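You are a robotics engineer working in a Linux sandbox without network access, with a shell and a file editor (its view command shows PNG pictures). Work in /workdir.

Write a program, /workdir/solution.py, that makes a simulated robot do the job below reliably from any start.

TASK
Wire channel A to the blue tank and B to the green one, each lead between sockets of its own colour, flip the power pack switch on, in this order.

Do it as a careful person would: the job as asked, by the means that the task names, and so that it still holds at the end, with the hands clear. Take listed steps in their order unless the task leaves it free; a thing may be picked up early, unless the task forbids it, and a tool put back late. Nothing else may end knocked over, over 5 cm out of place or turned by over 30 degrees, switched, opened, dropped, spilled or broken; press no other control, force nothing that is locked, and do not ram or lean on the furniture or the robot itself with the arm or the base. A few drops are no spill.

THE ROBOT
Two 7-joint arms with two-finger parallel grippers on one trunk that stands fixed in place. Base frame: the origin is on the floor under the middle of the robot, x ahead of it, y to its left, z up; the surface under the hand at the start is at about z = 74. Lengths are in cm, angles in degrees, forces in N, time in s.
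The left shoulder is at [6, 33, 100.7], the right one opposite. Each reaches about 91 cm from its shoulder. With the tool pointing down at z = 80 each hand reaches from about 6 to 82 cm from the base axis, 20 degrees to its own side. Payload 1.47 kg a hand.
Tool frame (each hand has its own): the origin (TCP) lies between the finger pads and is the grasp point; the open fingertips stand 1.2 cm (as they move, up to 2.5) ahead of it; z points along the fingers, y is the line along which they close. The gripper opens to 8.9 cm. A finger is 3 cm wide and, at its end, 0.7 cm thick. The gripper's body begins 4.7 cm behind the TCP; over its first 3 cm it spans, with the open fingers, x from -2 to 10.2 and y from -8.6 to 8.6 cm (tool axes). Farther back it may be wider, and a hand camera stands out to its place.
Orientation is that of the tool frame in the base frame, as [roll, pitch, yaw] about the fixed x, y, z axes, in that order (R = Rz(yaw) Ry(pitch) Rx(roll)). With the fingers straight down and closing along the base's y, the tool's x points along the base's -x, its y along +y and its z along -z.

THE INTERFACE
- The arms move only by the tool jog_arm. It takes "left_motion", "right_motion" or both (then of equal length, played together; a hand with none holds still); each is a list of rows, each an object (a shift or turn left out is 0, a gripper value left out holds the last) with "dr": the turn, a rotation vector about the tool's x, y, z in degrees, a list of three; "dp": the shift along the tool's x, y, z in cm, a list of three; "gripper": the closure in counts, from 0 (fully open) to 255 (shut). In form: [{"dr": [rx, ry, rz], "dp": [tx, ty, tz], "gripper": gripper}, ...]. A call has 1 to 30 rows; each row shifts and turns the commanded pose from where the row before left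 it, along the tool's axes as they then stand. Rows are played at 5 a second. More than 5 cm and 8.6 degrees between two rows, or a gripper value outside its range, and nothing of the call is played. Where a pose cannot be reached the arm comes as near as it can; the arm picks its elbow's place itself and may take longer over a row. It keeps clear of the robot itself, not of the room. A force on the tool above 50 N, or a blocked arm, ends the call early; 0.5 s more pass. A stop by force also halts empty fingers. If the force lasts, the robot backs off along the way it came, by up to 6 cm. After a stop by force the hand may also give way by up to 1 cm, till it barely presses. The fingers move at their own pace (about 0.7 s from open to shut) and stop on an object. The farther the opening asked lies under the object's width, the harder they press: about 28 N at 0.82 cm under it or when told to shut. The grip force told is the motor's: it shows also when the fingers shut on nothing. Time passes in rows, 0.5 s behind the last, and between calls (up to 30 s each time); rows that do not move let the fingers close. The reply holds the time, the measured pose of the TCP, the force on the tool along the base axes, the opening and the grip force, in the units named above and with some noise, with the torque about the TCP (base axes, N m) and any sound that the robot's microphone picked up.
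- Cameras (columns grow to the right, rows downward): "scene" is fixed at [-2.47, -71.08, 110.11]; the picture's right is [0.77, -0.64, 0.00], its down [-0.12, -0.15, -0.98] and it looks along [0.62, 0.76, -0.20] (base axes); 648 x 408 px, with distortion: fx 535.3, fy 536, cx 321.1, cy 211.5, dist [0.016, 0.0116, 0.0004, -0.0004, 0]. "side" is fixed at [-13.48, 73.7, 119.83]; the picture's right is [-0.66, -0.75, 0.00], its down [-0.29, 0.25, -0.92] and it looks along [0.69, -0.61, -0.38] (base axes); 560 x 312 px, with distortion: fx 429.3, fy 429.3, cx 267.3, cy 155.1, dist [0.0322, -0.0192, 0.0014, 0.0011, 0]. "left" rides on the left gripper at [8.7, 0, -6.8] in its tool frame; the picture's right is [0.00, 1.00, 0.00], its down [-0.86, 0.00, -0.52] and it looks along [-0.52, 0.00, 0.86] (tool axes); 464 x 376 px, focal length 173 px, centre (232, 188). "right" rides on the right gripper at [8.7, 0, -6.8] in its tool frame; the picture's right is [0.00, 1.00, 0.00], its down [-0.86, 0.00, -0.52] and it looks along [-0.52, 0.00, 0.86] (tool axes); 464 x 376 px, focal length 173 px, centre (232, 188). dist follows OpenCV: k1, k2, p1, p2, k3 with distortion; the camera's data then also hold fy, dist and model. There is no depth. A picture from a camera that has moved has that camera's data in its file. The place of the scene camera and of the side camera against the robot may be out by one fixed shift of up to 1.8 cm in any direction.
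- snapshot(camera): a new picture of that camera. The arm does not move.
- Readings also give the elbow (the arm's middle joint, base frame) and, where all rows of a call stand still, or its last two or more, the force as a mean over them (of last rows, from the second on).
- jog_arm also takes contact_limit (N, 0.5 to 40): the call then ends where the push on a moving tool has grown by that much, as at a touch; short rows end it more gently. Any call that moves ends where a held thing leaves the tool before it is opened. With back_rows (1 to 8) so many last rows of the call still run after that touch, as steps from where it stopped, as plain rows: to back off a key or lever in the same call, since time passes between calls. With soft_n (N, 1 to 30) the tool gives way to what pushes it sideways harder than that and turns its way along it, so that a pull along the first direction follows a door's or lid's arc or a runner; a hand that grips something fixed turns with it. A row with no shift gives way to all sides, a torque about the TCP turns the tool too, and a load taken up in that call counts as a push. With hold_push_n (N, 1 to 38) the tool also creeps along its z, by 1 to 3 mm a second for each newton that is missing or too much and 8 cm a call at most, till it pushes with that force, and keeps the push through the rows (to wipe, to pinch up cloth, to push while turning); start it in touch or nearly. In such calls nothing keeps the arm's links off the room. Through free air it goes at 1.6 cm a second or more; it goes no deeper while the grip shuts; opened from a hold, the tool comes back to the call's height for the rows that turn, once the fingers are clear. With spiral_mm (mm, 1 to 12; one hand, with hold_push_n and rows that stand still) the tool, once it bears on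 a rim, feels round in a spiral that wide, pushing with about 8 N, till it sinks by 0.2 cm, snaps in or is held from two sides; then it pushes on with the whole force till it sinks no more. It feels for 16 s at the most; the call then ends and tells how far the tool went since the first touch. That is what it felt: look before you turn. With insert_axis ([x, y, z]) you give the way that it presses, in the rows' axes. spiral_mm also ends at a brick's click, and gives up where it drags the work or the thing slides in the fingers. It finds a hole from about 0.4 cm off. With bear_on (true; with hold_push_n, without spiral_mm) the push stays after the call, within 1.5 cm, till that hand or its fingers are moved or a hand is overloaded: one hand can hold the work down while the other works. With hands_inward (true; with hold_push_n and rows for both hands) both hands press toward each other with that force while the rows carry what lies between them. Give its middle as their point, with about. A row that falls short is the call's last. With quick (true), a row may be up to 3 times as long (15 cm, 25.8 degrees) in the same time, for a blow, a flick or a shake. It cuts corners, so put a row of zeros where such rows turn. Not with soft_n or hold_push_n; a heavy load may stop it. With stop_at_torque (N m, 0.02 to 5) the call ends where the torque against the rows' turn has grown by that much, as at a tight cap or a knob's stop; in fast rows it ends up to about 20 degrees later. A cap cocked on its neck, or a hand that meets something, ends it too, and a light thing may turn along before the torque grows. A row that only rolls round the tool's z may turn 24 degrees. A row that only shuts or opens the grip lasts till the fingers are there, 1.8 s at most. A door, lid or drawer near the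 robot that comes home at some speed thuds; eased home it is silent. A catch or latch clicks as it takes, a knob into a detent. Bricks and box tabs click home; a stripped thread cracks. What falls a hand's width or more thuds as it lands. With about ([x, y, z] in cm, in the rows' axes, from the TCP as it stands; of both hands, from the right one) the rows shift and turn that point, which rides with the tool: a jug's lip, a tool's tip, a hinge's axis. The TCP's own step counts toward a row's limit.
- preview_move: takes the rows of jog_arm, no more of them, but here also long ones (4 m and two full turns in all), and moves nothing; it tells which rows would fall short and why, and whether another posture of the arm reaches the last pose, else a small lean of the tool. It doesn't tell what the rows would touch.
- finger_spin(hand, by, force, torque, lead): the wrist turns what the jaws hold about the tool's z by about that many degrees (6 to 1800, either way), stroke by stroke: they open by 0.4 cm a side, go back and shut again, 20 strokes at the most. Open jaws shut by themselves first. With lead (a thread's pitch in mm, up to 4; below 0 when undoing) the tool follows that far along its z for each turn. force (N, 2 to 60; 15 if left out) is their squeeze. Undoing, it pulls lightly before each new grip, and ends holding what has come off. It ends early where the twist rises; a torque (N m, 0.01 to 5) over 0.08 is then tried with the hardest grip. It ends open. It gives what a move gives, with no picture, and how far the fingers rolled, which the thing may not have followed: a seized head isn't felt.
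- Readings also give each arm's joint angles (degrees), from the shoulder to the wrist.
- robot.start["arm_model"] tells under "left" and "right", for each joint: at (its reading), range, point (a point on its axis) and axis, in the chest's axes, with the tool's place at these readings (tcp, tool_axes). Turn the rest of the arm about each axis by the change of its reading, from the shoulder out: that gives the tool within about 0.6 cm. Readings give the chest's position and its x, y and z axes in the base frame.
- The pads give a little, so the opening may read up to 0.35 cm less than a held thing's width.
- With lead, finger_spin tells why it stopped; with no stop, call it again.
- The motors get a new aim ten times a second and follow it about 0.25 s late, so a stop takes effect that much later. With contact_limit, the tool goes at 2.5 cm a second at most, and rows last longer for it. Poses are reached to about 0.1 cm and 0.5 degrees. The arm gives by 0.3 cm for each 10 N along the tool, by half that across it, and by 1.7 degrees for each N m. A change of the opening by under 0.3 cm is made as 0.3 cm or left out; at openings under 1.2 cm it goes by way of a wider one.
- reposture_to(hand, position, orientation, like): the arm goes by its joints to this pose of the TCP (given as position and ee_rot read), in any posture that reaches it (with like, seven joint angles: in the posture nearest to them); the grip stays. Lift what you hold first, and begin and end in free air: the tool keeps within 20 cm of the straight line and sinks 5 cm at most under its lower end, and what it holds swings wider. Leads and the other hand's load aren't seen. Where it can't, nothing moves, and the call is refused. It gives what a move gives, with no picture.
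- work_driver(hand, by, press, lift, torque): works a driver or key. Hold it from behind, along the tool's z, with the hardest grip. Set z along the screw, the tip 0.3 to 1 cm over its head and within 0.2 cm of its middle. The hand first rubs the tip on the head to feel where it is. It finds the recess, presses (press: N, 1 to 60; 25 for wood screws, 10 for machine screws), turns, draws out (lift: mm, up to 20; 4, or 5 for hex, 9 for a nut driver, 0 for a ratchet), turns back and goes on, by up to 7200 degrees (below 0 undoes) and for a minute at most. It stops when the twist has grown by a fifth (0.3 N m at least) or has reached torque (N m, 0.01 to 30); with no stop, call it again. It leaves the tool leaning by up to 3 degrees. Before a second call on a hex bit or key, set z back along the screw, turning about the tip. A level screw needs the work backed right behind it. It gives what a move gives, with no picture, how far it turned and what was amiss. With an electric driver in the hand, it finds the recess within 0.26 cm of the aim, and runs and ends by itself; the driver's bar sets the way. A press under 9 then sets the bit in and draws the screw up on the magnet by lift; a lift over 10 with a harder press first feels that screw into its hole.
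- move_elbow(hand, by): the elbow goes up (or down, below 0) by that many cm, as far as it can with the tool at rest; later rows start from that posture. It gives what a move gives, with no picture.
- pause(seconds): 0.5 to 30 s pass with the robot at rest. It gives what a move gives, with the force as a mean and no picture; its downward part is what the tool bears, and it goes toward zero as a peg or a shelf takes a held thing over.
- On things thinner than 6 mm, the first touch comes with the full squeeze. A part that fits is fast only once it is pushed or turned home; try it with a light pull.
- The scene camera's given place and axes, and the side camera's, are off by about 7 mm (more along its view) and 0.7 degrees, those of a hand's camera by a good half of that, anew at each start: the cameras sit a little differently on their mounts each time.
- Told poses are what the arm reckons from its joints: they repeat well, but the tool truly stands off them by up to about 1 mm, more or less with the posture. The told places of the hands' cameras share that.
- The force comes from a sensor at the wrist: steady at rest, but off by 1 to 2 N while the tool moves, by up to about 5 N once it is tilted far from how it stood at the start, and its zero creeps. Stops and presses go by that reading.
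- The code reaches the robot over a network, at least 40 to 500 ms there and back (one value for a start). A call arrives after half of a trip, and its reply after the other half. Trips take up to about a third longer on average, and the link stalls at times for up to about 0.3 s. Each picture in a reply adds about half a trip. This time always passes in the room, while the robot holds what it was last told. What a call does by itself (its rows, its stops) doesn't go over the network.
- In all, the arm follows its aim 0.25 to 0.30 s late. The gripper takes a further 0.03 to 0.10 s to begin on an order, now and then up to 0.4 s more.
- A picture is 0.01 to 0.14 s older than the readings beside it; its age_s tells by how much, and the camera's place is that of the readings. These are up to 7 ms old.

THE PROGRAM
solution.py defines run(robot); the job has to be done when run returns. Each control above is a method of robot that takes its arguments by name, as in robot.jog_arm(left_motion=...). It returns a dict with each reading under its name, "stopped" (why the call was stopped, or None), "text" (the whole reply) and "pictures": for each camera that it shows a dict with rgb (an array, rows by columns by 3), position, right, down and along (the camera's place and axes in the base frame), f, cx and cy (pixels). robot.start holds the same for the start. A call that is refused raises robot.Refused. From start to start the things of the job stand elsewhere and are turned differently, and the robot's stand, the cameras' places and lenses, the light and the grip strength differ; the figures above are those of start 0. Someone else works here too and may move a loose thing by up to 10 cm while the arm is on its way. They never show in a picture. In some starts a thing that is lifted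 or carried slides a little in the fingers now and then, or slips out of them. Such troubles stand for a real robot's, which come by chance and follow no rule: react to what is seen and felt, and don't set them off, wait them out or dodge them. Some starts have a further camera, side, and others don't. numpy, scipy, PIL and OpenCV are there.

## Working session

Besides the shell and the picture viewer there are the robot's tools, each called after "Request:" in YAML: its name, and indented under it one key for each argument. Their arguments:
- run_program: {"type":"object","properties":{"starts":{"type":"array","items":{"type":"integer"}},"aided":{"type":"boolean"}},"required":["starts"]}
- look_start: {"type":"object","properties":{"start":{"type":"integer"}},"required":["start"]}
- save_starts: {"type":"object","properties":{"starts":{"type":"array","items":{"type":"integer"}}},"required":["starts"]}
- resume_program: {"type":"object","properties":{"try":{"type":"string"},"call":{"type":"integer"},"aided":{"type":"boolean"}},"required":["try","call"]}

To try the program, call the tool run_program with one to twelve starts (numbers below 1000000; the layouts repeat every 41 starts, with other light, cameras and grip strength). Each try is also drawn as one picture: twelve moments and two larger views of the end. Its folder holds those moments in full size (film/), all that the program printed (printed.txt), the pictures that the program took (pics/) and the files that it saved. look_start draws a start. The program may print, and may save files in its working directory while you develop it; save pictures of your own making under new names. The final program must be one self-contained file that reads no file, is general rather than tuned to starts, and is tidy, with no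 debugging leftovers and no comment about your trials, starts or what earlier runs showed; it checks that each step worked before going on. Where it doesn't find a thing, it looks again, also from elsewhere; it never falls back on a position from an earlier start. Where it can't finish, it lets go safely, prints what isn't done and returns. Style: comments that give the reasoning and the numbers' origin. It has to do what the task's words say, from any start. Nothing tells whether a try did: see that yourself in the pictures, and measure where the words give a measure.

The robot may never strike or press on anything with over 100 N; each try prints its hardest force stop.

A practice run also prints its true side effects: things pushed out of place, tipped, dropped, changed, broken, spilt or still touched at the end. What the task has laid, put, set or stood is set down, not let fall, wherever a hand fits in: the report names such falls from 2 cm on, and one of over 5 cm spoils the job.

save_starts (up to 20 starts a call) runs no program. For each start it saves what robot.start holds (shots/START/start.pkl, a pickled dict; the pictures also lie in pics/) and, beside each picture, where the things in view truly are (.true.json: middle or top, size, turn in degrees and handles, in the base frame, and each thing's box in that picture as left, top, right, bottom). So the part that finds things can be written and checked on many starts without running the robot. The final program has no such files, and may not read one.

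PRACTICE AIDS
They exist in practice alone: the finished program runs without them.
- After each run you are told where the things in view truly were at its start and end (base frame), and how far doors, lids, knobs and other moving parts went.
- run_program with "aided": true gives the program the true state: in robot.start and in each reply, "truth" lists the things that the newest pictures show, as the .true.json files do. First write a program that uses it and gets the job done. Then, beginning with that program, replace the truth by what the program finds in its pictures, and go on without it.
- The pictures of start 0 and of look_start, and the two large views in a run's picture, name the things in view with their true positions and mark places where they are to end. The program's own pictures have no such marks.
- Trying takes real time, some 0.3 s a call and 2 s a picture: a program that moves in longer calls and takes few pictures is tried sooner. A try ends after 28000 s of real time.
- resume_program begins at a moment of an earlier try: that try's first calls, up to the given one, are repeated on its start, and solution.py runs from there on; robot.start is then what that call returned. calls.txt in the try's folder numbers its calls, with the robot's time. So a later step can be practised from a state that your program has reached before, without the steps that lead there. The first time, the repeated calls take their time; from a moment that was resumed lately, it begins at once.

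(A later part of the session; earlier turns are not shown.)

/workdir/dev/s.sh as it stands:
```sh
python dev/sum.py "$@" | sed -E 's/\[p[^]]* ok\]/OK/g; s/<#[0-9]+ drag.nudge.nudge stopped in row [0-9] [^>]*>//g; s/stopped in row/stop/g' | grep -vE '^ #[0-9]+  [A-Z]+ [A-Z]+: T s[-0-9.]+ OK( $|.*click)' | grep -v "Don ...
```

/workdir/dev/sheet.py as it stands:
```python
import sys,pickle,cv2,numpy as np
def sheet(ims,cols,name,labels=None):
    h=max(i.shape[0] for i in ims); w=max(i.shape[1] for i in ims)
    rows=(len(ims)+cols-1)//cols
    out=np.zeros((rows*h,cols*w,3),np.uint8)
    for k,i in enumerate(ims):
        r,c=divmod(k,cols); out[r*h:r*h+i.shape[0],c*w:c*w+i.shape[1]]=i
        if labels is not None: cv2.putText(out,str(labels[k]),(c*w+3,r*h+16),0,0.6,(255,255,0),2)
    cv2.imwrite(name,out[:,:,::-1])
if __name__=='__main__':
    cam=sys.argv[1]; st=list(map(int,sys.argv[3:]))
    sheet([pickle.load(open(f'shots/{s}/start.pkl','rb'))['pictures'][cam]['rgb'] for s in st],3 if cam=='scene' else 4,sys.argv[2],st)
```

```bash
cd /workdir && sh dev/s.sh 053
```

```text
053_start155 t 643/1113 
 #51  BLUE RED: T s0.02 [p6 r5 t8.8 d1.64 F16,2,8 M-2,3] [p6 r8 t9.0 d1.90 F25,4,14 M11,7] 
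 #98  T set_down#109 A RED: t(l16,t-0,z74.6) set_down#126 T s-0.02 OK 
 #166  A BLACK: t(l0,t-0,z74.2) set_down#177 T s0.00 OK 
 #296  B RED: t(l-0,t-0,z74.2) set_down#307 T s-0.06 OK 
053_start196 t 644/1128 
 #89  T set_down#100 A RED: drag#109  take- t(l-0,t-0,z74.1) set_down#130 T s0.02 OK 
 #170  A BLACK: t(l0,t-0,z74.1) set_down#181 T s0.02 OK 
 #302  B RED: t(l-0,t0,z74.2) set_down#313 T s-0.04 OK 
053_start32 t 628/1077 
 #49  BLUE RED: T s-0.08 [p5 r6 t8.4 d1.53 F18,4,9 M-5,-1] [p5 r8 t8.5 d1.96 F23,4,12 M15,2] <#94 travel/rise stop 1 (left> 
 #99  <#109 lower/nudge/nudge stop 7 (left> drag#112  take- T set_down#133 A RED: T s0.04 OK 
 #289  B RED: t(l0,t0,z74.1) set_down#300 T s0.06 OK 
053_start42 t 758/1360 
 #14  BLUE BLACK: <#24 lower/nudge/nudge stop 7 (left> t(l-0,t-0,z74.2) set_down#25 T s0.04 OK 
 #70  BLUE RED: T s0.42 s0.00 OK 
 #107  A BLACK: t(l-0,t-0,z74.2) set_down#118 T s-0.02 OK 
 #276  B RED: drag#290  take- T s0.18 s0.18 OK 
 #337  B BLACK: t(l-10,t10,z74.7) set_down#348 T s-0.14 OK 1.03  0.17 84.25  6.8   0.   25.3 ] F [-1.   0.5  5.3] click
053_start98 t 574/1095 
 #49  BLUE RED: <#59 lower/nudge/nudge stop 7 (left> T s-0.08 OK 
 #85  A BLACK: drag#88  take- T s0.00 OK 
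 #252  B BLACK: t(l0,t30,z74.9) set_down#263 T s0.02 OK 
 #305  B RED: t(l-0,t-0,z74.1) set_down#316 T s-0.02 OK 0.12 -4.52 84.17  0.76 -0.09 25.2 ] F [ 0.1 -1.1  2.3] click
```

Request:
run_program:
  starts: [287,289,290,291,292,293,294,295,296]

```text
start 287: the program ran to its end; ended at 602 s after 379 calls; force stops 0; side effects: none; picture: runs/054_start287/film.png
truly, at the start (base frame, cm): red lead middle [28.3, 33.0, 74.0]; red plug middle [32.8, 17.8, 74.6], turned 139.0 degrees; red plug middle [37.3, 20.0, 74.6], turned -163.0 degrees; black lead middle [48.1, 28.9, 74.2]; black plug middle [49.1, 13.7, 74.6], turned 93.0 degrees; black plug middle [54.1, 13.9, 74.6], turned 106.0 degrees; black lead middle [38.5, -5.2, 74.2]; black plug middle [35.0, 9.7, 74.6], turned 113.0 degrees; black plug middle [39.9, 10.9, 74.6], turned 99.0 degrees; red lead middle [43.9, -24.3, 74.2]; red plug middle [44.3, -8.5, 74.6], turned 84.0 degrees; red plug middle [49.3, -9.4, 74.6], turned 79.0 degrees; power pack switch middle [63.2, 5.7, 83.4], turned to -12.0 degrees (shut -12.0, open 12.0); blue blotting tank middle [58.9, 31.2, 79.3], turned -89.0 degrees
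truly, at the end (base frame, cm): red lead middle [42.7, 13.4, 76.1]; red plug middle [51.9, 25.0, 78.8], turned -131.0 degrees; red plug middle [59.4, 8.2, 78.8], turned 161.0 degrees; black lead middle [47.1, 28.4, 76.2]; black plug middle [51.6, 37.0, 78.8], turned 101.0 degrees; black plug middle [58.9, 12.4, 78.8], turned -163.0 degrees; black lead middle [50.7, -10.1, 76.0]; black plug middle [66.1, -12.8, 78.8], turned 30.0 degrees; black plug middle [60.0, 2.4, 78.8], turned 35.0 degrees; red lead middle [50.8, -14.9, 76.2]; red plug middle [65.8, -24.8, 78.8], turned 29.0 degrees; red plug middle [60.5, -1.8, 78.8], turned 3.0 degrees; power pack switch middle [63.3, 5.7, 83.4], turned to 12.0 degrees (shut -12.0, open 12.0); blue blotting tank middle [59.0, 31.2, 79.3], turned -89.0 degrees
truly, parts that move: power pack switch turns from -12 (shut) to 12 (open) degrees: -12 at the start, -12 to 12 on the way, 12 at the end
Done: finding the things
Done: wiring channel A to the blue tank
Done: wiring channel B to the green tank
Done: switching the power pack on

start 289: the program ran to its end; ended at 586 s after 355 calls; force stops 0; side effects: none; picture: runs/054_start289/film.png
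truly, at the start (base frame, cm): red lead middle [46.2, 42.3, 74.2]; red plug middle [34.6, 31.5, 74.6], turned 51.0 degrees; red plug middle [38.6, 28.4, 74.6], turned 63.0 degrees; black lead middle [33.5, 32.8, 74.4]; black plug middle [40.1, 18.6, 74.6], turned 137.0 degrees; black plug middle [44.1, 21.6, 74.6], turned -155.0 degrees; black lead middle [29.5, -18.4, 74.3]; black plug middle [29.0, -2.7, 74.6], turned -99.0 degrees; black plug middle [33.6, -3.0, 74.6], turned -103.0 degrees; red lead middle [31.6, -7.4, 74.3]; red plug middle [38.6, 6.6, 74.6], turned 3.0 degrees; red plug middle [42.8, 4.1, 74.6], turned 15.0 degrees; power pack switch middle [60.3, 10.9, 83.4], turned to -12.0 degrees (shut -12.0, open 12.0); green blotting tank middle [66.8, -16.5, 79.3], turned -100.0 degrees
truly, at the end (base frame, cm): red lead middle [42.5, 21.5, 76.0]; red plug middle [56.1, 29.6, 78.8], turned -133.0 degrees; red plug middle [56.5, 13.4, 78.8], turned 151.0 degrees; black lead middle [44.9, 29.5, 76.4]; black plug middle [56.3, 41.6, 78.8], turned 121.0 degrees; black plug middle [56.1, 17.5, 78.8], turned 146.0 degrees; black lead middle [46.1, -4.5, 76.2]; black plug middle [60.7, -9.4, 78.8], turned 50.0 degrees; black plug middle [57.2, 7.6, 78.8], turned 30.0 degrees; red lead middle [46.0, -8.3, 76.1]; red plug middle [58.6, -21.2, 78.8], turned 31.0 degrees; red plug middle [57.7, 3.4, 78.8], turned 45.0 degrees; power pack switch middle [60.5, 10.9, 83.4], turned to 12.0 degrees (shut -12.0, open 12.0); blue blotting tank middle [63.5, 35.5, 79.3], turned -91.0 degrees
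truly, parts that move: power pack switch turns from -12 (shut) to 12 (open) degrees: -12 at the start, -12 to 12 on the way, 12 at the end
Done: finding the things
Done: wiring channel A to the blue tank
Done: wiring channel B to the green tank
Done: switching the power pack on

start 290: the program ran to its end; ended at 715 s after 429 calls; force stops 0; side effects: none; picture: runs/054_start290/film.png
truly, at the start (base frame, cm): red lead middle [39.4, 34.2, 74.3]; red plug middle [36.7, 18.5, 74.6], turned 82.0 degrees; red plug middle [41.7, 18.5, 74.6], turned -90.0 degrees; black lead middle [44.8, 22.4, 74.2]; black plug middle [34.8, 10.1, 74.6], turned 88.0 degrees; black plug middle [39.1, 7.6, 74.6], turned 62.0 degrees; black lead middle [32.2, -34.8, 74.3]; black plug middle [26.1, -21.2, 74.6], turned 72.0 degrees; black plug middle [31.6, -18.0, 74.6], turned -81.0 degrees; red lead middle [36.5, -23.2, 74.3]; red plug middle [38.9, -7.3, 74.6], turned 31.0 degrees; red plug middle [43.6, -9.2, 74.6], turned 31.0 degrees; power pack switch middle [53.0, -0.4, 83.4], turned to -12.0 degrees (shut -12.0, open 12.0); green blotting tank middle [56.5, -26.8, 79.3], turned -87.0 degrees; power pack middle [59.6, -1.4, 78.6], turned -98.0 degrees
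truly, at the end (base frame, cm): red lead middle [42.4, 16.3, 76.3]; red plug middle [58.8, 18.9, 78.8], turned -145.0 degrees; red plug middle [50.0, 3.0, 78.8], turned -115.0 degrees; black lead middle [44.1, 21.0, 76.4]; black plug middle [59.8, 30.8, 78.8], turned -157.0 degrees; black plug middle [50.6, 7.1, 78.8], turned 105.0 degrees; black lead middle [36.6, -14.0, 76.4]; black plug middle [49.0, -21.1, 78.8], turned 61.0 degrees; black plug middle [49.2, -2.8, 78.8], turned 35.0 degrees; red lead middle [37.7, -20.1, 76.0]; red plug middle [49.6, -33.1, 78.8], turned -34.0 degrees; red plug middle [48.6, -7.0, 78.8], turned 7.0 degrees; power pack switch middle [53.2, -0.5, 83.4], turned to 12.0 degrees (shut -12.0, open 12.0); green blotting tank middle [56.5, -26.8, 79.3], turned -87.0 degrees; blue blotting tank middle [66.5, 24.2, 79.3], turned -95.0 degrees
truly, parts that move: power pack switch turns from -12 (shut) to 12 (open) degrees: -12 at the start, -12 to 12 on the way, 12 at the end
Done: finding the things
Done: wiring channel A to the blue tank
Done: wiring channel B to the green tank
Done: switching the power pack on

start 291: the program ran to its end; ended at 569 s after 366 calls; force stops 0; side effects: none; picture: runs/054_start291/film.png
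truly, at the start (base frame, cm): red lead middle [39.6, 40.2, 74.2]; red plug middle [33.0, 25.8, 74.6], turned 76.0 degrees; red plug middle [37.8, 24.4, 74.6], turned 78.0 degrees; black lead middle [48.7, 25.1, 74.2]; black plug middle [40.1, 11.8, 74.6], turned 70.0 degrees; black plug middle [44.6, 9.8, 74.6], turned 64.0 degrees; black lead middle [37.1, -13.6, 74.3]; black plug middle [31.8, 1.4, 74.6], turned 83.0 degrees; black plug middle [36.7, 2.3, 74.6], turned 133.0 degrees; red lead middle [42.1, -24.5, 74.3]; red plug middle [42.5, -8.7, 74.6], turned -102.0 degrees; red plug middle [47.3, -9.5, 74.6], turned 72.0 degrees; power pack switch middle [59.1, 5.1, 83.4], turned to -12.0 degrees (shut -12.0, open 12.0)
truly, at the end (base frame, cm): red lead middle [42.7, 16.4, 76.1]; red plug middle [56.9, 25.5, 78.8], turned 131.0 degrees; red plug middle [55.0, 7.0, 78.8], turned -118.0 degrees; black lead middle [50.9, 27.9, 76.0]; black plug middle [56.9, 37.5, 78.8], turned 96.0 degrees; black plug middle [54.0, 11.1, 78.8], turned 125.0 degrees; black lead middle [46.5, -11.3, 76.1]; black plug middle [62.1, -15.9, 78.8], turned 23.0 degrees; black plug middle [56.5, 1.4, 78.8], turned 52.0 degrees; red lead middle [48.0, -16.9, 76.3]; red plug middle [62.2, -27.9, 78.8], turned 33.0 degrees; red plug middle [57.6, -2.6, 78.8], turned -36.0 degrees; power pack switch middle [59.2, 5.1, 83.4], turned to 12.0 degrees (shut -12.0, open 12.0); blue blotting tank middle [64.1, 31.5, 79.3], turned -90.0 degrees
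truly, parts that move: power pack switch turns from -12 (shut) to 12 (open) degrees: -12 at the start, -12 to 12 on the way, 12 at the end
Done: finding the things
Done: wiring channel A to the blue tank
Done: wiring channel B to the green tank
Done: switching the power pack on

start 292: the program ran to its end; ended at 570 s after 381 calls; force stops 0; side effects: none; picture: runs/054_start292/film.png
truly, at the start (base frame, cm): red lead middle [52.0, 25.0, 74.4]; red plug middle [44.0, 11.5, 74.6], turned 69.0 degrees; red plug middle [48.7, 9.6, 74.6], turned 67.0 degrees; black lead middle [43.2, 37.9, 74.2]; black plug middle [50.8, 24.0, 74.6], turned 128.0 degrees; black plug middle [54.8, 27.1, 74.6], turned 124.0 degrees; black lead middle [38.8, -21.6, 74.2]; black plug middle [37.6, -5.7, 74.6], turned 92.0 degrees; black plug middle [42.6, -6.2, 74.6], turned 79.0 degrees; red lead middle [51.4, -14.9, 74.2]; red plug middle [52.3, 1.0, 74.6], turned 82.0 degrees; red plug middle [57.2, -0.1, 74.6], turned 77.0 degrees; power pack switch middle [66.4, 8.8, 83.4], turned to -12.0 degrees (shut -12.0, open 12.0)
truly, at the end (base frame, cm): red lead middle [55.4, 24.5, 76.3]; red plug middle [70.3, 27.4, 78.8], turned 156.0 degrees; red plug middle [63.5, 12.3, 78.8], turned 129.0 degrees; black lead middle [52.5, 28.3, 76.0]; black plug middle [66.5, 38.7, 78.8], turned -160.0 degrees; black plug middle [64.2, 16.4, 78.8], turned 144.0 degrees; black lead middle [52.2, -4.2, 76.2]; black plug middle [67.4, -10.5, 78.8], turned 15.0 degrees; black plug middle [62.5, 6.6, 78.8], turned 81.0 degrees; red lead middle [51.3, -9.4, 76.2]; red plug middle [64.7, -22.2, 78.8], turned 39.0 degrees; red plug middle [61.7, 2.4, 78.8], turned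 31.0 degrees; power pack switch middle [66.5, 8.8, 83.4], turned to 12.0 degrees (shut -12.0, open 12.0)
truly, parts that move: power pack switch turns from -12 (shut) to 12 (open) degrees: -12 at the start, -12 to 12 on the way, 12 at the end
Done: finding the things
Done: wiring channel A to the blue tank
Done: wiring channel B to the green tank
Done: switching the power pack on

start 293: the program ran to its end; ended at 483 s after 330 calls; force stops 0; side effects: none; picture: runs/054_start293/film.png
truly, at the start (base frame, cm): red lead middle [42.8, 31.3, 74.2]; red plug middle [40.2, 15.6, 74.6], turned 91.0 degrees; red plug middle [45.2, 15.6, 74.6], turned 93.0 degrees; black lead middle [64.2, 27.3, 74.2]; black plug middle [52.4, 16.7, 74.6], turned 53.0 degrees; black plug middle [56.3, 13.6, 74.6], turned 44.0 degrees; black lead middle [50.1, -15.0, 74.2]; black plug middle [41.7, -1.5, 74.6], turned 120.0 degrees; black plug middle [46.4, 0.4, 74.6], turned 106.0 degrees; red lead middle [62.3, -18.5, 74.2]; red plug middle [56.0, -4.0, 74.6], turned 109.0 degrees; red plug middle [60.9, -2.7, 74.6], turned 104.0 degrees; power pack switch middle [68.4, 10.6, 83.4], turned to -12.0 degrees (shut -12.0, open 12.0)
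truly, at the end (base frame, cm): red lead middle [49.8, 20.2, 76.1]; red plug middle [62.8, 29.5, 78.8], turned -173.0 degrees; red plug middle [64.8, 13.4, 78.8], turned 139.0 degrees; black lead middle [61.7, 31.6, 75.3]; black plug middle [60.2, 41.2, 78.8], turned -80.0 degrees; black plug middle [64.6, 17.5, 78.8], turned 94.0 degrees; black lead middle [54.2, -3.7, 76.1]; black plug middle [69.7, -8.8, 78.8], turned 61.0 degrees; black plug middle [65.0, 7.6, 78.8], turned -15.0 degrees; red lead middle [56.2, -10.5, 76.1]; red plug middle [71.0, -20.7, 78.8], turned 58.0 degrees; red plug middle [65.2, 3.4, 78.8], turned 24.0 degrees; power pack switch middle [68.5, 10.6, 83.4], turned to 12.0 degrees (shut -12.0, open 12.0); blue blotting tank middle [68.6, 36.9, 79.3], turned -78.0 degrees
truly, parts that move: power pack switch turns from -12 (shut) to 12 (open) degrees: -12 at the start, -12 to 12 on the way, 12 at the end
Done: finding the things
Done: wiring channel A to the blue tank
Done: wiring channel B to the green tank
Done: switching the power pack on

start 294: the program ran to its end; ended at 573 s after 356 calls; force stops 0; side effects: none; picture: runs/054_start294/film.png
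truly, at the start (base frame, cm): red lead middle [39.9, 13.8, 74.2]; red plug middle [32.3, -0.2, 74.6], turned 72.0 degrees; red plug middle [37.0, -1.8, 74.6], turned 74.0 degrees; black lead middle [49.8, 11.2, 74.2]; black plug middle [46.7, -4.4, 74.6], turned 91.0 degrees; black plug middle [51.7, -4.6, 74.6], turned 85.0 degrees; black lead middle [36.2, -34.2, 74.2]; black plug middle [33.0, -18.4, 74.6], turned 117.0 degrees; black plug middle [38.3, -18.9, 74.6], turned 93.0 degrees; red lead middle [45.0, -29.6, 74.2]; red plug middle [42.7, -14.2, 74.6], turned 103.0 degrees; red plug middle [47.7, -13.8, 74.6], turned 87.0 degrees; power pack switch middle [58.8, -5.7, 83.4], turned to -12.0 degrees (shut -12.0, open 12.0); blue blotting tank middle [57.7, 20.2, 79.3], turned -85.0 degrees
truly, at the end (base frame, cm): red lead middle [39.5, 3.4, 76.1]; red plug middle [51.1, 13.6, 78.8], turned 107.0 degrees; red plug middle [55.3, -2.9, 78.8], turned 179.0 degrees; black lead middle [47.5, 19.2, 75.7]; black plug middle [50.0, 25.5, 78.8], turned 142.0 degrees; black plug middle [55.2, 1.3, 78.8], turned 107.0 degrees; black lead middle [44.9, -18.6, 76.3]; black plug middle [60.2, -22.5, 78.8], turned 63.0 degrees; black plug middle [55.4, -8.7, 78.8], turned -20.0 degrees; red lead middle [42.3, -22.4, 75.9]; red plug middle [54.9, -33.2, 78.8], turned 25.0 degrees; red plug middle [55.5, -12.9, 78.8], turned 18.0 degrees; power pack switch middle [59.0, -5.7, 83.4], turned to 12.0 degrees (shut -12.0, open 12.0); green blotting tank middle [64.0, -31.1, 79.3], turned -116.0 degrees; blue blotting tank middle [57.8, 20.2, 79.3], turned -84.0 degrees
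truly, parts that move: power pack switch turns from -12 (shut) to 12 (open) degrees: -12 at the start, -12 to 12 on the way, 12 at the end
Done: finding the things
Done: wiring channel A to the blue tank
Done: wiring channel B to the green tank
Done: switching the power pack on

start 295: the program ran to its end; ended at 2148 s after 1160 calls; force stops 0; side effects: none; picture: runs/054_start295/film.png
truly, at the start (base frame, cm): red lead middle [50.1, 26.7, 74.2]; red plug middle [41.0, 13.7, 74.6], turned 66.0 degrees; red plug middle [45.5, 11.5, 74.6], turned 67.0 degrees; black lead middle [55.5, 14.4, 74.2]; black plug middle [51.7, -1.0, 74.6], turned 89.0 degrees; black plug middle [56.7, -1.4, 74.6], turned 83.0 degrees; black lead middle [44.3, -30.4, 74.2]; black plug middle [39.7, -15.2, 74.6], turned 105.0 degrees; black plug middle [44.7, -14.6, 74.6], turned 91.0 degrees; red lead middle [58.0, -28.7, 74.2]; red plug middle [51.4, -14.3, 74.6], turned 110.0 degrees; red plug middle [56.3, -12.9, 74.6], turned 105.0 degrees; power pack switch middle [66.6, -0.1, 83.4], turned to -12.0 degrees (shut -12.0, open 12.0)
truly, at the end (base frame, cm): red lead middle [50.2, 11.6, 76.1]; red plug middle [64.8, 19.7, 78.8], turned 132.0 degrees; red plug middle [62.7, 2.4, 78.8], turned 103.0 degrees; black lead middle [58.7, 22.7, 76.0]; black plug middle [63.7, 31.7, 78.8], turned 103.0 degrees; black plug middle [62.2, 6.5, 78.8], turned 118.0 degrees; black lead middle [42.7, -9.7, 74.3]; black plug middle [47.7, 0.2, 74.6], turned 43.0 degrees; black plug middle [56.9, 0.6, 74.6], turned 49.0 degrees; red lead middle [57.8, -25.6, 75.0]; red plug middle [69.8, -29.9, 78.8], turned 19.0 degrees; red plug middle [61.4, -10.8, 74.6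], turned 127.0 degrees; power pack switch middle [66.6, -0.1, 83.4], turned to -12.0 degrees (shut -12.0, open 12.0)
truly, parts that move: power pack switch turns from -12 (shut) to 12 (open) degrees: -12 at the start, -12 to -12 on the way, -12 at the end
Done: finding the things
Done: wiring channel A to the blue tank
Stopped: the black plug would not go home at green. Not done: wiring channel B to the green tank, switching the power pack on

start 296: the program ran to its end; ended at 582 s after 368 calls; force stops 0; side effects: none; picture: runs/054_start296/film.png
truly, at the start (base frame, cm): red lead middle [42.2, 34.0, 74.2]; red plug middle [37.2, 18.9, 74.6], turned 82.0 degrees; red plug middle [42.1, 18.1, 74.6], turned 84.0 degrees; black lead middle [57.2, 14.5, 74.2]; black plug middle [52.2, -0.6, 74.6], turned 84.0 degrees; black plug middle [57.1, -1.4, 74.6], turned 78.0 degrees; black lead middle [49.2, -12.2, 74.2]; black plug middle [42.7, 1.4, 74.6], turned 128.0 degrees; black plug middle [47.0, 3.9, 74.6], turned 113.0 degrees; red lead middle [68.0, -34.0, 74.2]; red plug middle [57.3, -22.3, 74.6], turned 128.0 degrees; red plug middle [61.5, -19.6, 74.6], turned 123.0 degrees; power pack switch middle [68.1, -0.5, 83.4], turned to -12.0 degrees (shut -12.0, open 12.0)
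truly, at the end (base frame, cm): red lead middle [52.0, 10.5, 76.0]; red plug middle [66.2, 19.1, 78.8], turned 147.0 degrees; red plug middle [64.3, 2.0, 78.8], turned 120.0 degrees; black lead middle [56.0, 21.5, 76.1]; black plug middle [59.9, 29.3, 78.8], turned 133.0 degrees; black plug middle [63.8, 6.2, 78.8], turned 167.0 degrees; black lead middle [54.7, -15.1, 75.7]; black plug middle [69.7, -19.7, 78.8], turned -57.0 degrees; black plug middle [65.0, -3.8, 78.8], turned -27.0 degrees; red lead middle [64.9, -27.0, 75.9]; red plug middle [68.5, -31.6, 78.8], turned 68.0 degrees; red plug middle [65.5, -7.9, 78.8], turned 40.0 degrees; power pack switch middle [68.2, -0.5, 83.4], turned to 12.0 degrees (shut -12.0, open 12.0); blue blotting tank middle [69.2, 28.0, 79.3], turned -58.0 degrees
truly, parts that move: power pack switch turns from -12 (shut) to 12 (open) degrees: -12 at the start, -12 to 12 on the way, 12 at the end
Done: finding the things
Done: wiring channel A to the blue tank
Done: wiring channel B to the green tank
Done: switching the power pack on
```

```bash
cd /workdir; python dev/sum.py 054_start295 | sed -E 's/\[p[^]]* ok\]/OK/g; s/stopped in row/stop/g' | cut -c1-2500; cat dev/seg.py; cat dev/pics.py
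```

```text
054_start295 t 2148/4277 
 #14  BLUE BLACK: T s0.06 OK 
 #51  BLUE RED: T s0.00 OK 
 #88  T set_down#99 A BLACK: T s-0.04 OK 
 #141  A RED: T s0.06 OK 
 #186  GREEN RED: T s-0.02 OK 
 #222  GREEN BLACK: T s0.02 [p6 r5 t9.3 d1.75 F9,2,-3 M-13,-19] [p6 r6 t7.8 d2.40 F13,2,2 M10,-11] [p6 r7 t6.1 d3.29 F13,3,2 M-35,-35] STUCK [p6 r5 t5.6 d1.28 F10,1,2 M-10,-3] [p6 r4 t5.7 d2.07 F11,2,3 M-9,-6] [p6 r5 t6.3 d2.94 F10,3,1 M-7,-5] set_down#238 T align- set_down#315 find_case_again#320 T s-0.12 [p5 r6 t8.0 d1.75 F10,2,1 M-19,-30] [p5 r5 t7.9 d2.74 F9,4,1 M-12,-27] [p5 r5 t7.2 d3.84 F9,2,3 M-10,-26] set_down#344 T s0.02 [p6 r7 t6.6 d1.96 F9,2,1 M-15,-25] [p6 r5 t6.7 d3.07 F8,4,0 M-24,-37] [p6 r6 t6.4 d3.81 F12,2,3 M-22,-22] set_down#399 T align- set_down#455 find_case_again#460 T s-0.12 [p6 r6 t8.2 d1.86 F10,4,2 M2,-32] [p6 r6 t8.8 d2.95 F8,4,3 M3,-32] [p6 r6 t8.8 d4.06 F8,5,4 M6,-47] set_down#484 T s-0.06 [p8 r5 t8.7 d2.07 F8,4,1 M-13,-33] [p8 r5 t9.4 d2.79 F11,4,2 M-3,-30] [p8 r5 t9.6 d3.67 F12,3,4 M-5,-25] set_down#541 T s-0.06 miss miss [p7 r9 t8.9 d1.73 F11,2,3 M-6,-18] [p7 r4 t9.9 d2.55 F12,2,4 M-3,-59] [p7 r8 t9.7 d3.35 F12,0,5 M-0,-60] set_down#618 REPOSTURE#672 align- T s-0.04 [p6 r5 t8.6 d2.05 F8,5,2 M-0,-40] [p6 r8 t8.8 d2.64 F11,5,2 M4,-18] [p6 r7 t9.3 d3.17 F17,3,5 M-6,-64] STUCK [p6 r7 t6.5 d1.29 F10,2,-1 M-16,0] [p6 r11 t7.2 d2.06 F12,2,3 M-5,-22] [p6 r8 t7.4 d2.06 F14,0,6 M-1,-7] set_down#688 T s-0.14 [p6 r4 t9.9 d1.90 F10,4,2 M2,-21] [p6 r8 t9.8 d2.47 F13,6,2 M-2,-27] [p6 r8 t9.7 d3.49 F12,3,6 M4,-47] STUCK [p6 r6 t8.5 d1.45 F8,2,-1 M-6,4] [p6 r11 t8.3 d2.27 F10,3,2 M-5,-26] [p6 r10 t8.1 d3.53 F7,5,3 M2,-30] set_down#785 align- T align- set_down#878 find_case_again#885 REPOSTURE#897 T s-0.04 [p5 r10 t8.7 d0.90 F3,2,3 M-1,-1] [p5 r12 t8.1 d1.79 F9,4,3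 M9,-33] [p5 r6 t8.8 d2.06 F14,1,5 M3,-31] STUCK [p5 r7 t6.7 d1.39 F10,2,-0 M-13,-5] [p5 r9 t7.2 d2.41 F9,4,2 M2,-34] [p5 r6 t8.1 d3.28 F11,2,4 M2,-83] set_down#910 T s-0.04 [p10 r11 t12.4 d1.57 F13,1,5 M31,-17] [p10 r13 t14.3 d2.22 F12,3,5 M32,-13] [p10 r13 t10.9 d2.95 F14,3,5 M-7,-12] STUCK [p10 r3 t12.0 d1.38 F9,-3,3 M3,21] [p10 r11 t11.0 d2.23 F10,4,2 M-3,-24] [p10 r5 t11.2 d3.41 F10,2,3 M-2,-36] set_down#1013 align- T align- set_down#1115 find_case_again#1122 T set_down#1145
   Stopped: the black plug would not go home at green. Not done: wiring channel B to the green tank, switching the power pack on
import sys,re
run,a,b=sys.argv[1],int(sys.argv[2]),int(sys.argv[3]);n=0;w=int(sys.argv[4]) if len(sys.argv)>4 else 170
for l in open('/workdir/runs/%s/dbg.txt'%run):
    m=re.match(r'(?:#|  \.)(\d+)',l)
    if m:n=int(m.group(1))
    if a<=n<=b: print(re.sub(r' +',' ',re.sub(r'\(\w+ hand\): the force on the tool changed.*','force',l.rstrip()))[:w])
import sys,pickle,cv2,re
sys.path.insert(0,'/workdir/dev')
from sheet import sheet
ims=[];lab=[];sc=float(sys.argv[1])
def idx(r,a,b): return [(int(m.group(2)),m.group(1)) for m in re.finditer(r'#(\d+) SNAP (\d+)',open('runs/'+r+'/dbg.txt').read()) if a<=int(m.group(1))<=b]
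for spec in sys.argv[3:]:
    r,a,b=spec.split(':');L=pickle.load(open('runs/'+r+'/log.pkl','rb'))
    for i,n in idx(r,int(a),int(b)): ims.append(cv2.resize(L[i]['pic']['rgb'][:335],None,fx=sc,fy=sc,interpolation=cv2.INTER_CUBIC if sc>1 else cv2.INTER_AREA));lab.append('s%s i%d #%s'%(r[9:],i,n))
sheet(ims,int(sys.argv[2]),'view/a.png',lab)
```

View /workdir/runs/054_start295/film.png

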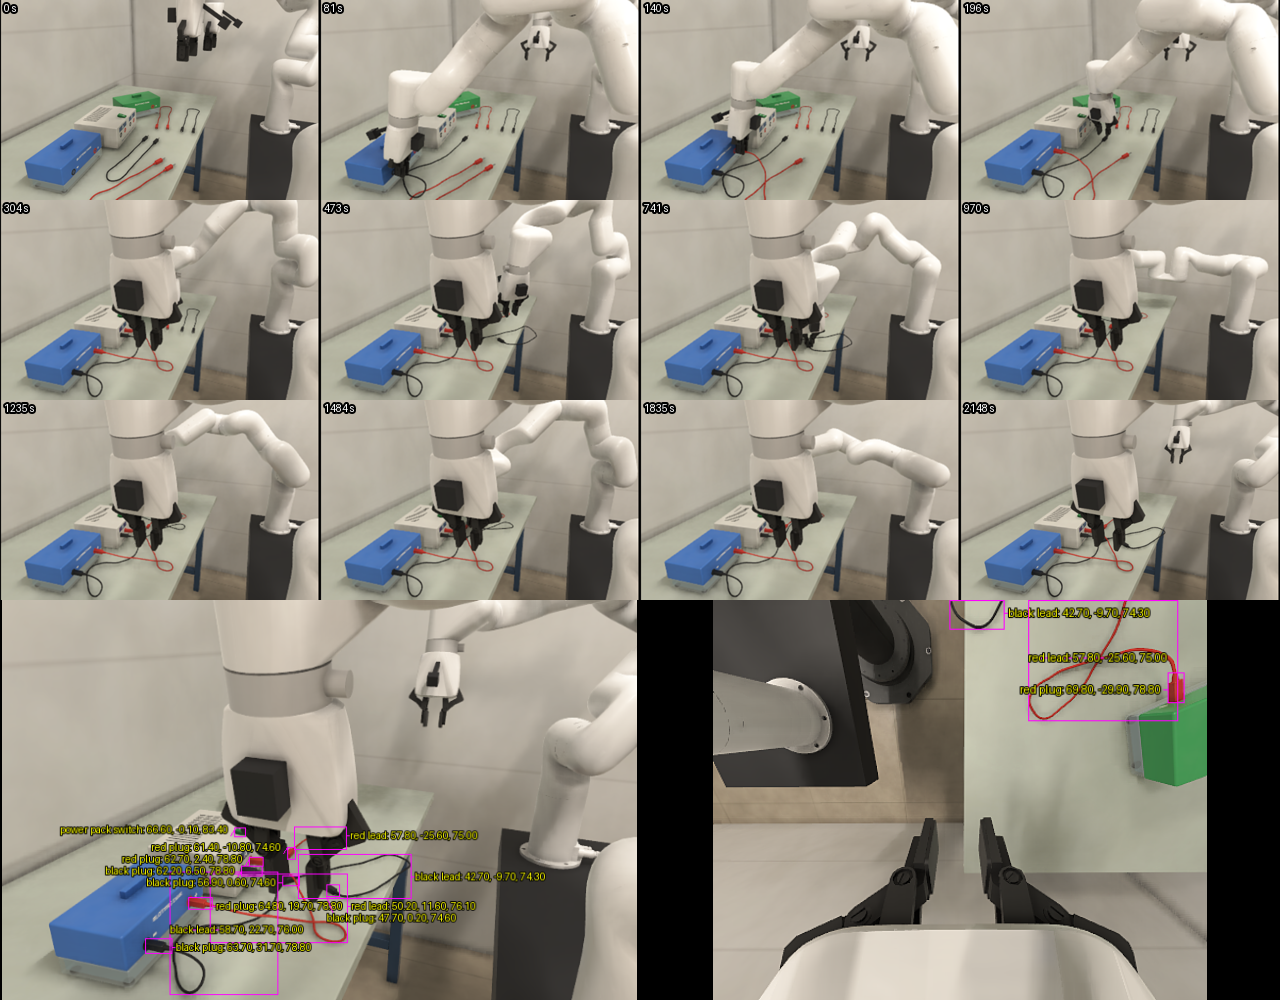

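```bash
cd /workdir && python dev/seg.py 054_start295 196 296 150 | grep -vE "SNAP|^==|^>>" 
```

```text
 .196 [ 51.74 -14.95 74.39 105.92 0.1 10. ] F [-0.5 0.3 -0.7]
#197 t312/568 jog r fill/take/grip [51.84, -15.36, 76.87] [179.9, -10.0, 105.9] F [-0.4, 0.2, -0.5] op 1.2 [ 41 25 -23 123 32 38 -113]
 .198 [ 51.7 -14.94 74.75 105.98 -0.1 10.1 ] F [-0.4 0.2 -0.7]
#199 t322/594 jog r plug_in/aim/carry/move [54.72, -19.11, 81.51] [179.9, -10.2, -36.4] F [0.0, -0.4, 0.1] op 1.2 [ 76 32 -59 124 31 37 34]
#201 t326/605 jog r fill/plug_in/aim/move [59.88, -23.08, 81.57] [179.9, -10.2, -36.7] F [0.0, -0.6, 0.4] op 1.2 [ 63 36 -54 115 33 40 28]
#202 t327/607 jog r find_hole/move [59.88, -23.01, 81.06] [-179.9, -9.8, -36.8] F [0.0, -0.5, 0.2] op 1.2 [ 62 37 -53 115 34 40 28]
 .203 [ 60.59 -23.54 78.62 -36.78 0.1 9.7 ] F [ 0.1 -0.4 0.1]
 .204 enter pin [-0.13 -0. -0.04] F [-0.1 0.1 0.1] M [-2. -1. -0.] [-36.8 0.1 9.7] g 27.6 in 0.22 [0 0]
 .205 enter pin [ 0.08 -0.02 -0.04] F [-0.1 0.1 0.1] M [-1. -2. -1.] [-36.8 0.1 9.7] g 28.1 in 0.22 [0 0]
 .206 enter pin [ 0.31 -0.03 -0.02] F [-0.7 -0.3 0.8] M [-1. -1. -1.] [-36.8 0.1 9.8] g 28.1 in 0.22 [0 0]
 .207 enter pin [ 0.45 -0.04 0.02] F [-2.6 -0.9 1.2] M [-2. -1. -1.] [-36.8 0.1 9.7] g 27.9 in 0.22 [0 0]
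 .208 enter pin [ 0.72 -0.05 -0.02] F [-2.3 0. 0.2] M [ 1. -0. -0.] [-36.8 0.1 9.7] g 27.8 in 0.22 [0 0]
 .209 enter pin [ 0.91 -0.05 -0.02] F [-2.2 0.2 -0.2] M [ 1. -2. 0.] [-36.8 0.1 9.7] g 28.1 in 0.22 [0 0]
 .210 centre pin [ 0.92 -0.03 -0.01] F [-1.8 1. 0.4] M [ 0. -3. -1.] [-36.6 0.1 8.7] g 28.0 in 0.00 [1 0]
 .211 centre pin [ 0.93 -0.04 -0.03] F [-2.7 -0.7 0.8] M [ 1. -9. -2.] [-36.7 -0.1 7.8] g 28.1 in 0.00 [1 0]
 .212 centre pin [ 0.92 -0.04 -0.05] F [-1.5 0.1 0.8] M [ -4. -18. -2.] [-36.7 0. 6.9] g 28.4 in 0.00 [1 0]
 .213 centre pin [ 0.93 -0.04 -0.07] F [-3. 0.2 0.9] M [ -2. -46. -2.] [-36.7 0.1 6.4] g 27.9 in 0.00 [1 0]
 .214 centre pin [ 0.94 -0.04 -0.04] F [-1.4 0.1 0.7] M [ 1. -2. -0.] [-36.7 0.1 9.4] g 27.8 in 0.00 [-3.5 -0. ]
 .215 push pin [ 1.66 -0.02 -0.09] F [-19.5 -5.9 9. ] M [ 1. -7. 12.] [-36.5 -0.3 8.7] g 28.4 in 1.58 [0 0] snap
 .216 push pin [ 1.65 -0.02 -0.08] F [-3.2 0.9 0.7] M [ 0. 6. -1.] [-36.5 0.1 9.1] g 28.1 in -0.70 [0 0]
#217 t340/634 jog r fill/plug_in/release/grip [61.93, -24.8, 81.04] [-179.9, -9.1, -36.5] F [0.1, -0.4, 0.2] op 2.21 [ 57 39 -52 110 35 42 24]
 .218 [ 62. -24.94 79.97 -36.48 0.1 9.1 ] F [ 0.2 -0.4 0.1]
#219 t344/638 jog r face/travel/rise/move [61.7, -24.61, 89.98] [-179.9, -9.1, -36.5] F [0.3, -0.5, 0.2] op 2.21 [ 64 32 -62 107 27 53 29]
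#220 t345/639 jog r check/face/travel/move [54.52, -19.14, 89.91] [180.0, -10.3, -37.0] F [-0.2, -1.0, 0.1] op 2.21 [ 88 22 -73 121 18 47 42]
#222 t350/643 jog r review/look_at/travel/move [40.76, -21.02, 90.02] [-179.9, -9.8, 98.0] F [-0.4, -0.2, -0.6] op 2.21 [ 149 21 -136 144 30 55 -106]
#224 t352/645 jog r fill/take/grip [40.79, -21.01, 90.05] [-179.7, -9.8, 98.1] F [-0.2, -0.1, -0.6] op 3.01 [ 148 20 -136 143 30 55 -105]
#225 t353/645 jog r find_plug/look_at/travel/move [40.61, -21.1, 89.96] [179.6, -10.0, 97.0] F [-0.2, 0.0, -0.7] op 3.01 [ 149 22 -136 145 31 55 -105]
#227 t355/649 jog r take/confirm/travel/move [39.98, -16.38, 89.99] [-179.8, -10.3, 96.8] F [-0.4, 0.1, -0.6] op 3.01 [ 150 21 -130 143 33 54 -99]
#228 t356/650 jog r take/confirm/move [40.06, -16.28, 81.85] [-180.0, -10.1, 97.3] F [0.0, -0.1, -0.6] op 3.01 [ 145 5 -121 148 26 34 -95]
#230 t358/652 jog r fill/take/grip [40.06, -16.31, 81.83] [179.9, -10.0, 97.3] F [-0.1, 0.1, -0.4] op 3.01 [ 145 5 -121 148 26 34 -95]
#231 t359/653 jog r take/lower/move [39.99, -16.39, 79.39] [179.9, -10.1, 97.3] F [-0.2, 0.0, -0.4] op 3.01 [ 143 -2 -120 150 17 27 -89]
 .232 [ 39.88 -15.93 74.33 97.38 -0.1 10. ] F [-0.2 -0.1 -0.4]
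#233 t362/656 jog r fill/take/grip [39.94, -16.36, 76.79] [179.9, -10.1, 97.3] F [0.0, -0.1, -0.2] op 1.2 [ 146 -11 -126 151 3 21 -80]
 .234 [ 39.86 -15.93 74.6 97.28 -0.1 10.1 ] F [-0.3 0. -0.6]
#235 t376/691 jog r plug_in/aim/carry/move [56.78, -16.36, 81.22] [-150.0, -8.6, -41.6] F [-0.5, -1.3, -0.8] op 1.2 [ 166 -20 -145 137 29 -5 26]
#237 t382/708 jog r fill/plug_in/aim/move [66.35, -14.35, 81.21] [-149.6, -8.7, -41.5] F [-0.6, -1.8, -0.8] op 1.2 [ 176 -32 -159 117 8 3 43]
#238 t382/710 jog r find_hole/move [66.28, -14.39, 80.69] [-149.6, -8.7, -41.5] F [-0.5, -1.5, -0.9] op 1.2 [ 176 -33 -159 117 8 3 43]
 .239 [ 67.78 -13.88 78.58 -36.14 30.03 9.83] F [-0.5 -1.5 -0.8]
 .240 enter pin [-0.1 0.04 -0. ] F [-0. -0.1 -0.1] M [ 1. -1. 1.] [-36.1 30. 9.8] g 27.9 in 0.22 [0 0]
 .241 enter pin [ 0.09 0.08 -0.02] F [-0.1 0.2 0.1] M [-2. 1. -2.] [-36.1 30. 9.8] g 28.2 in 0.22 [0 0]
 .242 enter pin [ 0.3 -0.01 -0.03] F [-1.1 -0.8 0.5] M [-2. 0. -2.] [-36.2 29.9 9.7] g 27.7 in 0.22 [0 0]
 .243 enter pin [ 0.38 0. -0.06] F [-4. -1.6 2.4] M [-3. -2. 1.] [-36.4 29.9 9.6] g 27.9 in 0.22 [0 0]
 .244 enter pin [ 0.43 0. -0.06] F [-5.2 -1.5 2.7] M [ 0. 0. -0.] [-36.3 29.9 9.6] g 28.0 in 0.22 [0 0]
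 .245 enter pin [ 0.53 0. -0.06] F [-7.7 -2. 4. ] M [-1. 2. -1.] [-36.2 29.9 9.5] g 28.3 in 0.22 [0 0]
 .246 enter pin [ 0.83 -0.01 -0.07] F [-5.8 -1.3 2.2] M [-2. 1. -0.] [-36.1 30. 9.5] g 28.1 in 0.22 [0 0]
 .247 centre pin [ 0.84 -0.01 -0.07] F [-5.4 -0.3 1.1] M [-0. 2. -2.] [-36. 30. 8.8] g 27.9 in 0.00 [1 0]
 .248 centre pin [ 0.86 -0.01 -0.04] F [-5.5 -0.7 1.7] M [ 2. -1. -1.] [-36. 30.2 8.1] g 28.3 in 0.00 [1 0]
 .249 centre pin [ 0.89 0. -0.06] F [-6. -1.1 4.3] M [-3. -3. -3.] [-35.9 30.1 7.1] g 28.1 in 0.00 [1 0]
 .250 centre pin [ 0.93 -0.01 -0.07] F [-5.3 -0.4 0.5] M [ -2. -36. 2.] [-35.7 29.9 6.2] g 28.1 in 0.00 [1 0]
 .251 centre pin [ 0.94 -0.01 -0.04] F [-4.3 -0.7 1.5] M [3. 2. 2.] [-35.8 30.2 9.3] g 28.0 in 0.00 [-3.1 -0. ]
 .252 push pin [ 1.75 0.19 -0.31] F [-8.9 1.8 -2.9] M [ -3. -13. -19.] [-36. 30.2 8.6] g 28.2 in 1.47 [0 0]
 .253 push pin [ 1.77 0.18 -0.31] F [-8.7 1.1 1.8] M [-1. -1. -8.] [-35.9 30.2 8.8] g 27.6 in -0.32 [0 0]
 .254 centre pin [ 1.78 0.18 -0.3 ] F [-9.5 1.2 3.5] M [ -2. 1. -32.] [-34.9 30.3 9.5] g 27.7 in 0.00 [0 1]
 .255 centre pin [ 1.73 0.25 -0.36] F [-8.8 -0.4 4.3] M [ 0. -3. 3.] [-38.2 30.3 7.8] g 27.4 in 0.00 [-0. -3.]
 .256 centre pin [ 1.75 0.24 -0.36] F [-8.9 0.4 3.6] M [ 2. -4. -1.] [-38.2 30.1 6.7] g 27.9 in 0.00 [1 0]
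 .257 centre pin [ 1.75 0.24 -0.38] F [-9.2 -0.7 4.1] M [ 2. -9. 3.] [-38.2 30. 5.8] g 28.4 in 0.00 [1 0]
 .258 centre pin [ 1.75 0.23 -0.37] F [-8.8 -0.1 2.4] M [ 3. -29. 3.] [-38. 30.3 5.3] g 28.0 in 0.00 [1 0]
 .259 centre pin [ 1.75 0.23 -0.36] F [-9.1 -1.1 5.2] M [ 4. -5. 1.] [-37.9 30.2 7.8] g 28.3 in 0.00 [-2.9 -0. ]
 .260 push pin [ 2.4 0.37 -0.69] F [-12.9 1.7 2.4] M [ -2. 10. -11.] [-38. 30.2 6.9] g 27.7 in 1.17 [0 0]
 .261 push pin [ 2.4 0.37 -0.69] F [-6.5 2.3 0.4] M [ 0. 31. -11.] [-38. 30.3 7.1] g 27.9 in -0.47 [0 0]
 .262 centre pin [ 2.41 0.36 -0.68] F [-7.3 2.4 2.3] M [ 4. 33. -41.] [-37.7 30.5 7.3] g 27.7 in 0.00 [0 1]
 .263 centre pin [ 2.4 0.42 -0.75] F [-8.3 0.3 2.1] M [ 3. 11. 12.] [-40.5 30.1 6.2] g 27.6 in 0.00 [-0. -3.3]
 .264 centre pin [ 2.39 0.43 -0.76] F [-9.8 -1.3 4.3] M [ 2. -6. 2.] [-40.7 30.2 5.4] g 28.2 in 0.00 [1 0]
 .265 centre pin [ 2.38 0.45 -0.76] F [-8.1 0.3 3.1] M [ 2. -8. -3.] [-40.7 29.9 4.4] g 28.1 in 0.00 [1 0]
 .266 centre pin [ 2.37 0.45 -0.78] F [-8.2 1.2 2.3] M [ 7. -7. 2.] [-41. 29.9 4. ] g 28.3 in 0.00 [1 0]
 .267 centre pin [ 2.34 0.47 -0.78] F [-11.4 -2.2 4. ] M [ 74. -62. -13.] [-41.5 29.8 3.3] g 27.9 in 0.00 [1 0]
 .268 centre pin [ 2.37 0.44 -0.78] F [-9.9 -1.4 7.4] M [ 3. 14. 20.] [-40.8 30.2 6.1] g 28.4 in 0.00 [-4 0]
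 .269 push pin [ 3.29 0.68 -0.92] F [-13.4 3.2 2.1] M [-32. -35. -35.] [-41.2 30.3 6.1] g 28.0 in 1.30 [0 0]
 .270 push pin [ 3.41 0.68 -0.91] F [-6.4 1.5 2. ] M [ -3. 1. -13.] [-41.1 30. 6.4] g 27.5 in -0.48 [0 0]
 .271 draw_out pin [ 0.56 0.23 -0.59] F [ 9.7 -0.1 1.4] M [-3. 31. 45.] [-40.8 30.2 7.5] g 27.9 in -4.46 [0 0]
 .272 run pin [ 0.56 0.24 -0.6 ] F [ 6.3 -0.8 1.2] M [-0. 23. 37.] [-40.9 30.2 7.2] g 28.1 in 0.39 [0 0]
 .273 centre pin [ 0.55 0.25 -0.61] F [ 7.6 0.6 -2. ] M [ 1. 13. 22.] [-40.8 30.4 6.5] g 28.3 in 0.00 [1 0]
 .274 centre pin [ 0.53 0.27 -0.61] F [ 6.8 1.6 -3.6] M [ 2. 0. 13.] [-41. 30.2 5.4] g 27.8 in 0.00 [1 0]
 .275 centre pin [ 0.5 0.26 -0.62] F [ 6.3 1.7 -2.7] M [ 2. -2. 3.] [-41.1 30.2 4.3] g 28.0 in 0.00 [1 0]
 .276 centre pin [ 0.49 0.27 -0.63] F [ 5.4 -0.4 -3. ] M [ 5. -21. 16.] [-41.2 30.3 3.5] g 28.0 in 0.00 [1 0]
 .277 centre pin [ 0.48 0.26 -0.61] F [ 5.8 0.5 -1.2] M [ 2. 8. 13.] [-41.2 30.4 5.6] g 28.2 in 0.00 [-2.6 -0. ]
 .278 push pin [ 1.28 0.61 -0.83] F [-10.1 1. 1.8] M [ 2. -10. -3.] [-40.9 30.3 4.9] g 27.5 in 2.33 [0 0]
 .279 push pin [ 1.3 0.61 -0.83] F [-7. 1.3 2.4] M [ 4. -8. 1.] [-40.9 30.4 5. ] g 28.4 in -0.37 [0 0]
 .280 centre pin [ 1.33 0.6 -0.81] F [-7.7 1.6 1.1] M [-38. -62. -41.] [-40.1 30.3 5.8] g 28.0 in 0.00 [0 1]
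 .281 centre pin [ 1.26 0.68 -0.85] F [-6.8 -0.8 3.4] M [ -0. -13. 11.] [-43.2 29.7 4. ] g 28.0 in 0.00 [-0. -3.3]
 .282 centre pin [ 1.25 0.68 -0.88] F [-6. 0.2 1.1] M [ 5. -25. 8.] [-43.3 30.4 3.1] g 27.9 in 0.00 [1 0]
 .283 centre pin [ 1.28 0.66 -0.84] F [-6.2 -0.6 4.2] M [ 4. 7. 11.] [-43.2 30.1 5.7] g 27.5 in 0.00 [-2.7 -0. ]
 .284 push pin [ 2.07 0.93 -1.02] F [-10.8 1.8 3.3] M [ 1. -9. -6.] [-42.9 30.1 5.5] g 27.9 in 1.29 [0 0]
 .285 push pin [ 2.07 0.93 -1.02] F [-6.7 3.1 1.6] M [-0. -2. -2.] [-42.9 30.3 5.7] g 27.9 in -0.39 [0 0]
 .286 centre pin [ 2.09 0.91 -1. ] F [-7.5 3.3 1.2] M [-28. -33. -28.] [-42.2 30.3 6.3] g 28.2 in 0.00 [0 1]
 .287 centre pin [ 2.02 1. -1.05] F [-7.4 0.8 3.7] M [ 1. -4. 4.] [-45.4 29.9 4.4] g 27.8 in 0.00 [-0. -2.8]
 .288 centre pin [ 2.03 0.99 -1.05] F [-7.8 0.2 3.4] M [ 6. -11. 9.] [-45.3 29.9 3.7] g 27.8 in 0.00 [1 0]
 .289 centre pin [ 2. 1. -1.08] F [-9. 0.5 1.6] M [ 14. -78. -11.] [-45.5 30.3 3.1] g 27.7 in 0.00 [1 0]
 .290 centre pin [ 2.03 0.98 -1.02] F [-7.4 -0.1 6.2] M [ 2. 10. 15.] [-45.4 30.4 6.3] g 28.1 in 0.00 [-4 0]
 .291 push pin [ 2.94 1.29 -1.22] F [-10.4 3.3 0.9] M [-2. -7. -5.] [-45.4 30.5 6. ] g 28.0 in 1.40 [0 0]
 .292 push pin [ 2.94 1.29 -1.23] F [-8.2 2.9 2.8] M [-1. -5. 0.] [-45.4 30.6 6.2] g 28.0 in -0.37 [0 0]
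 .293 draw_out pin [-0.17 0.72 -1.31] F [ 1.8 -0.3 0.2] M [-2. 2. 4.] [-46.1 30. 6.4] g 28.1 in -4.07 [0 0]
#294 t449/880 jog r set_down/carry/move [46.49, -9.14, 81.77] [179.9, -10.4, -45.8] F [-0.1, -0.2, 0.2] op 1.2 [ 155 -25 -119 127 -46 48 113]
#296 t456/894 jog r set_down/carry/move [39.78, -6.4, 81.77] [179.6, -9.8, -46.3] F [-0.1, -0.2, 0.3] op 1.2 [ 155 -19 -112 134 -40 46 118]
```

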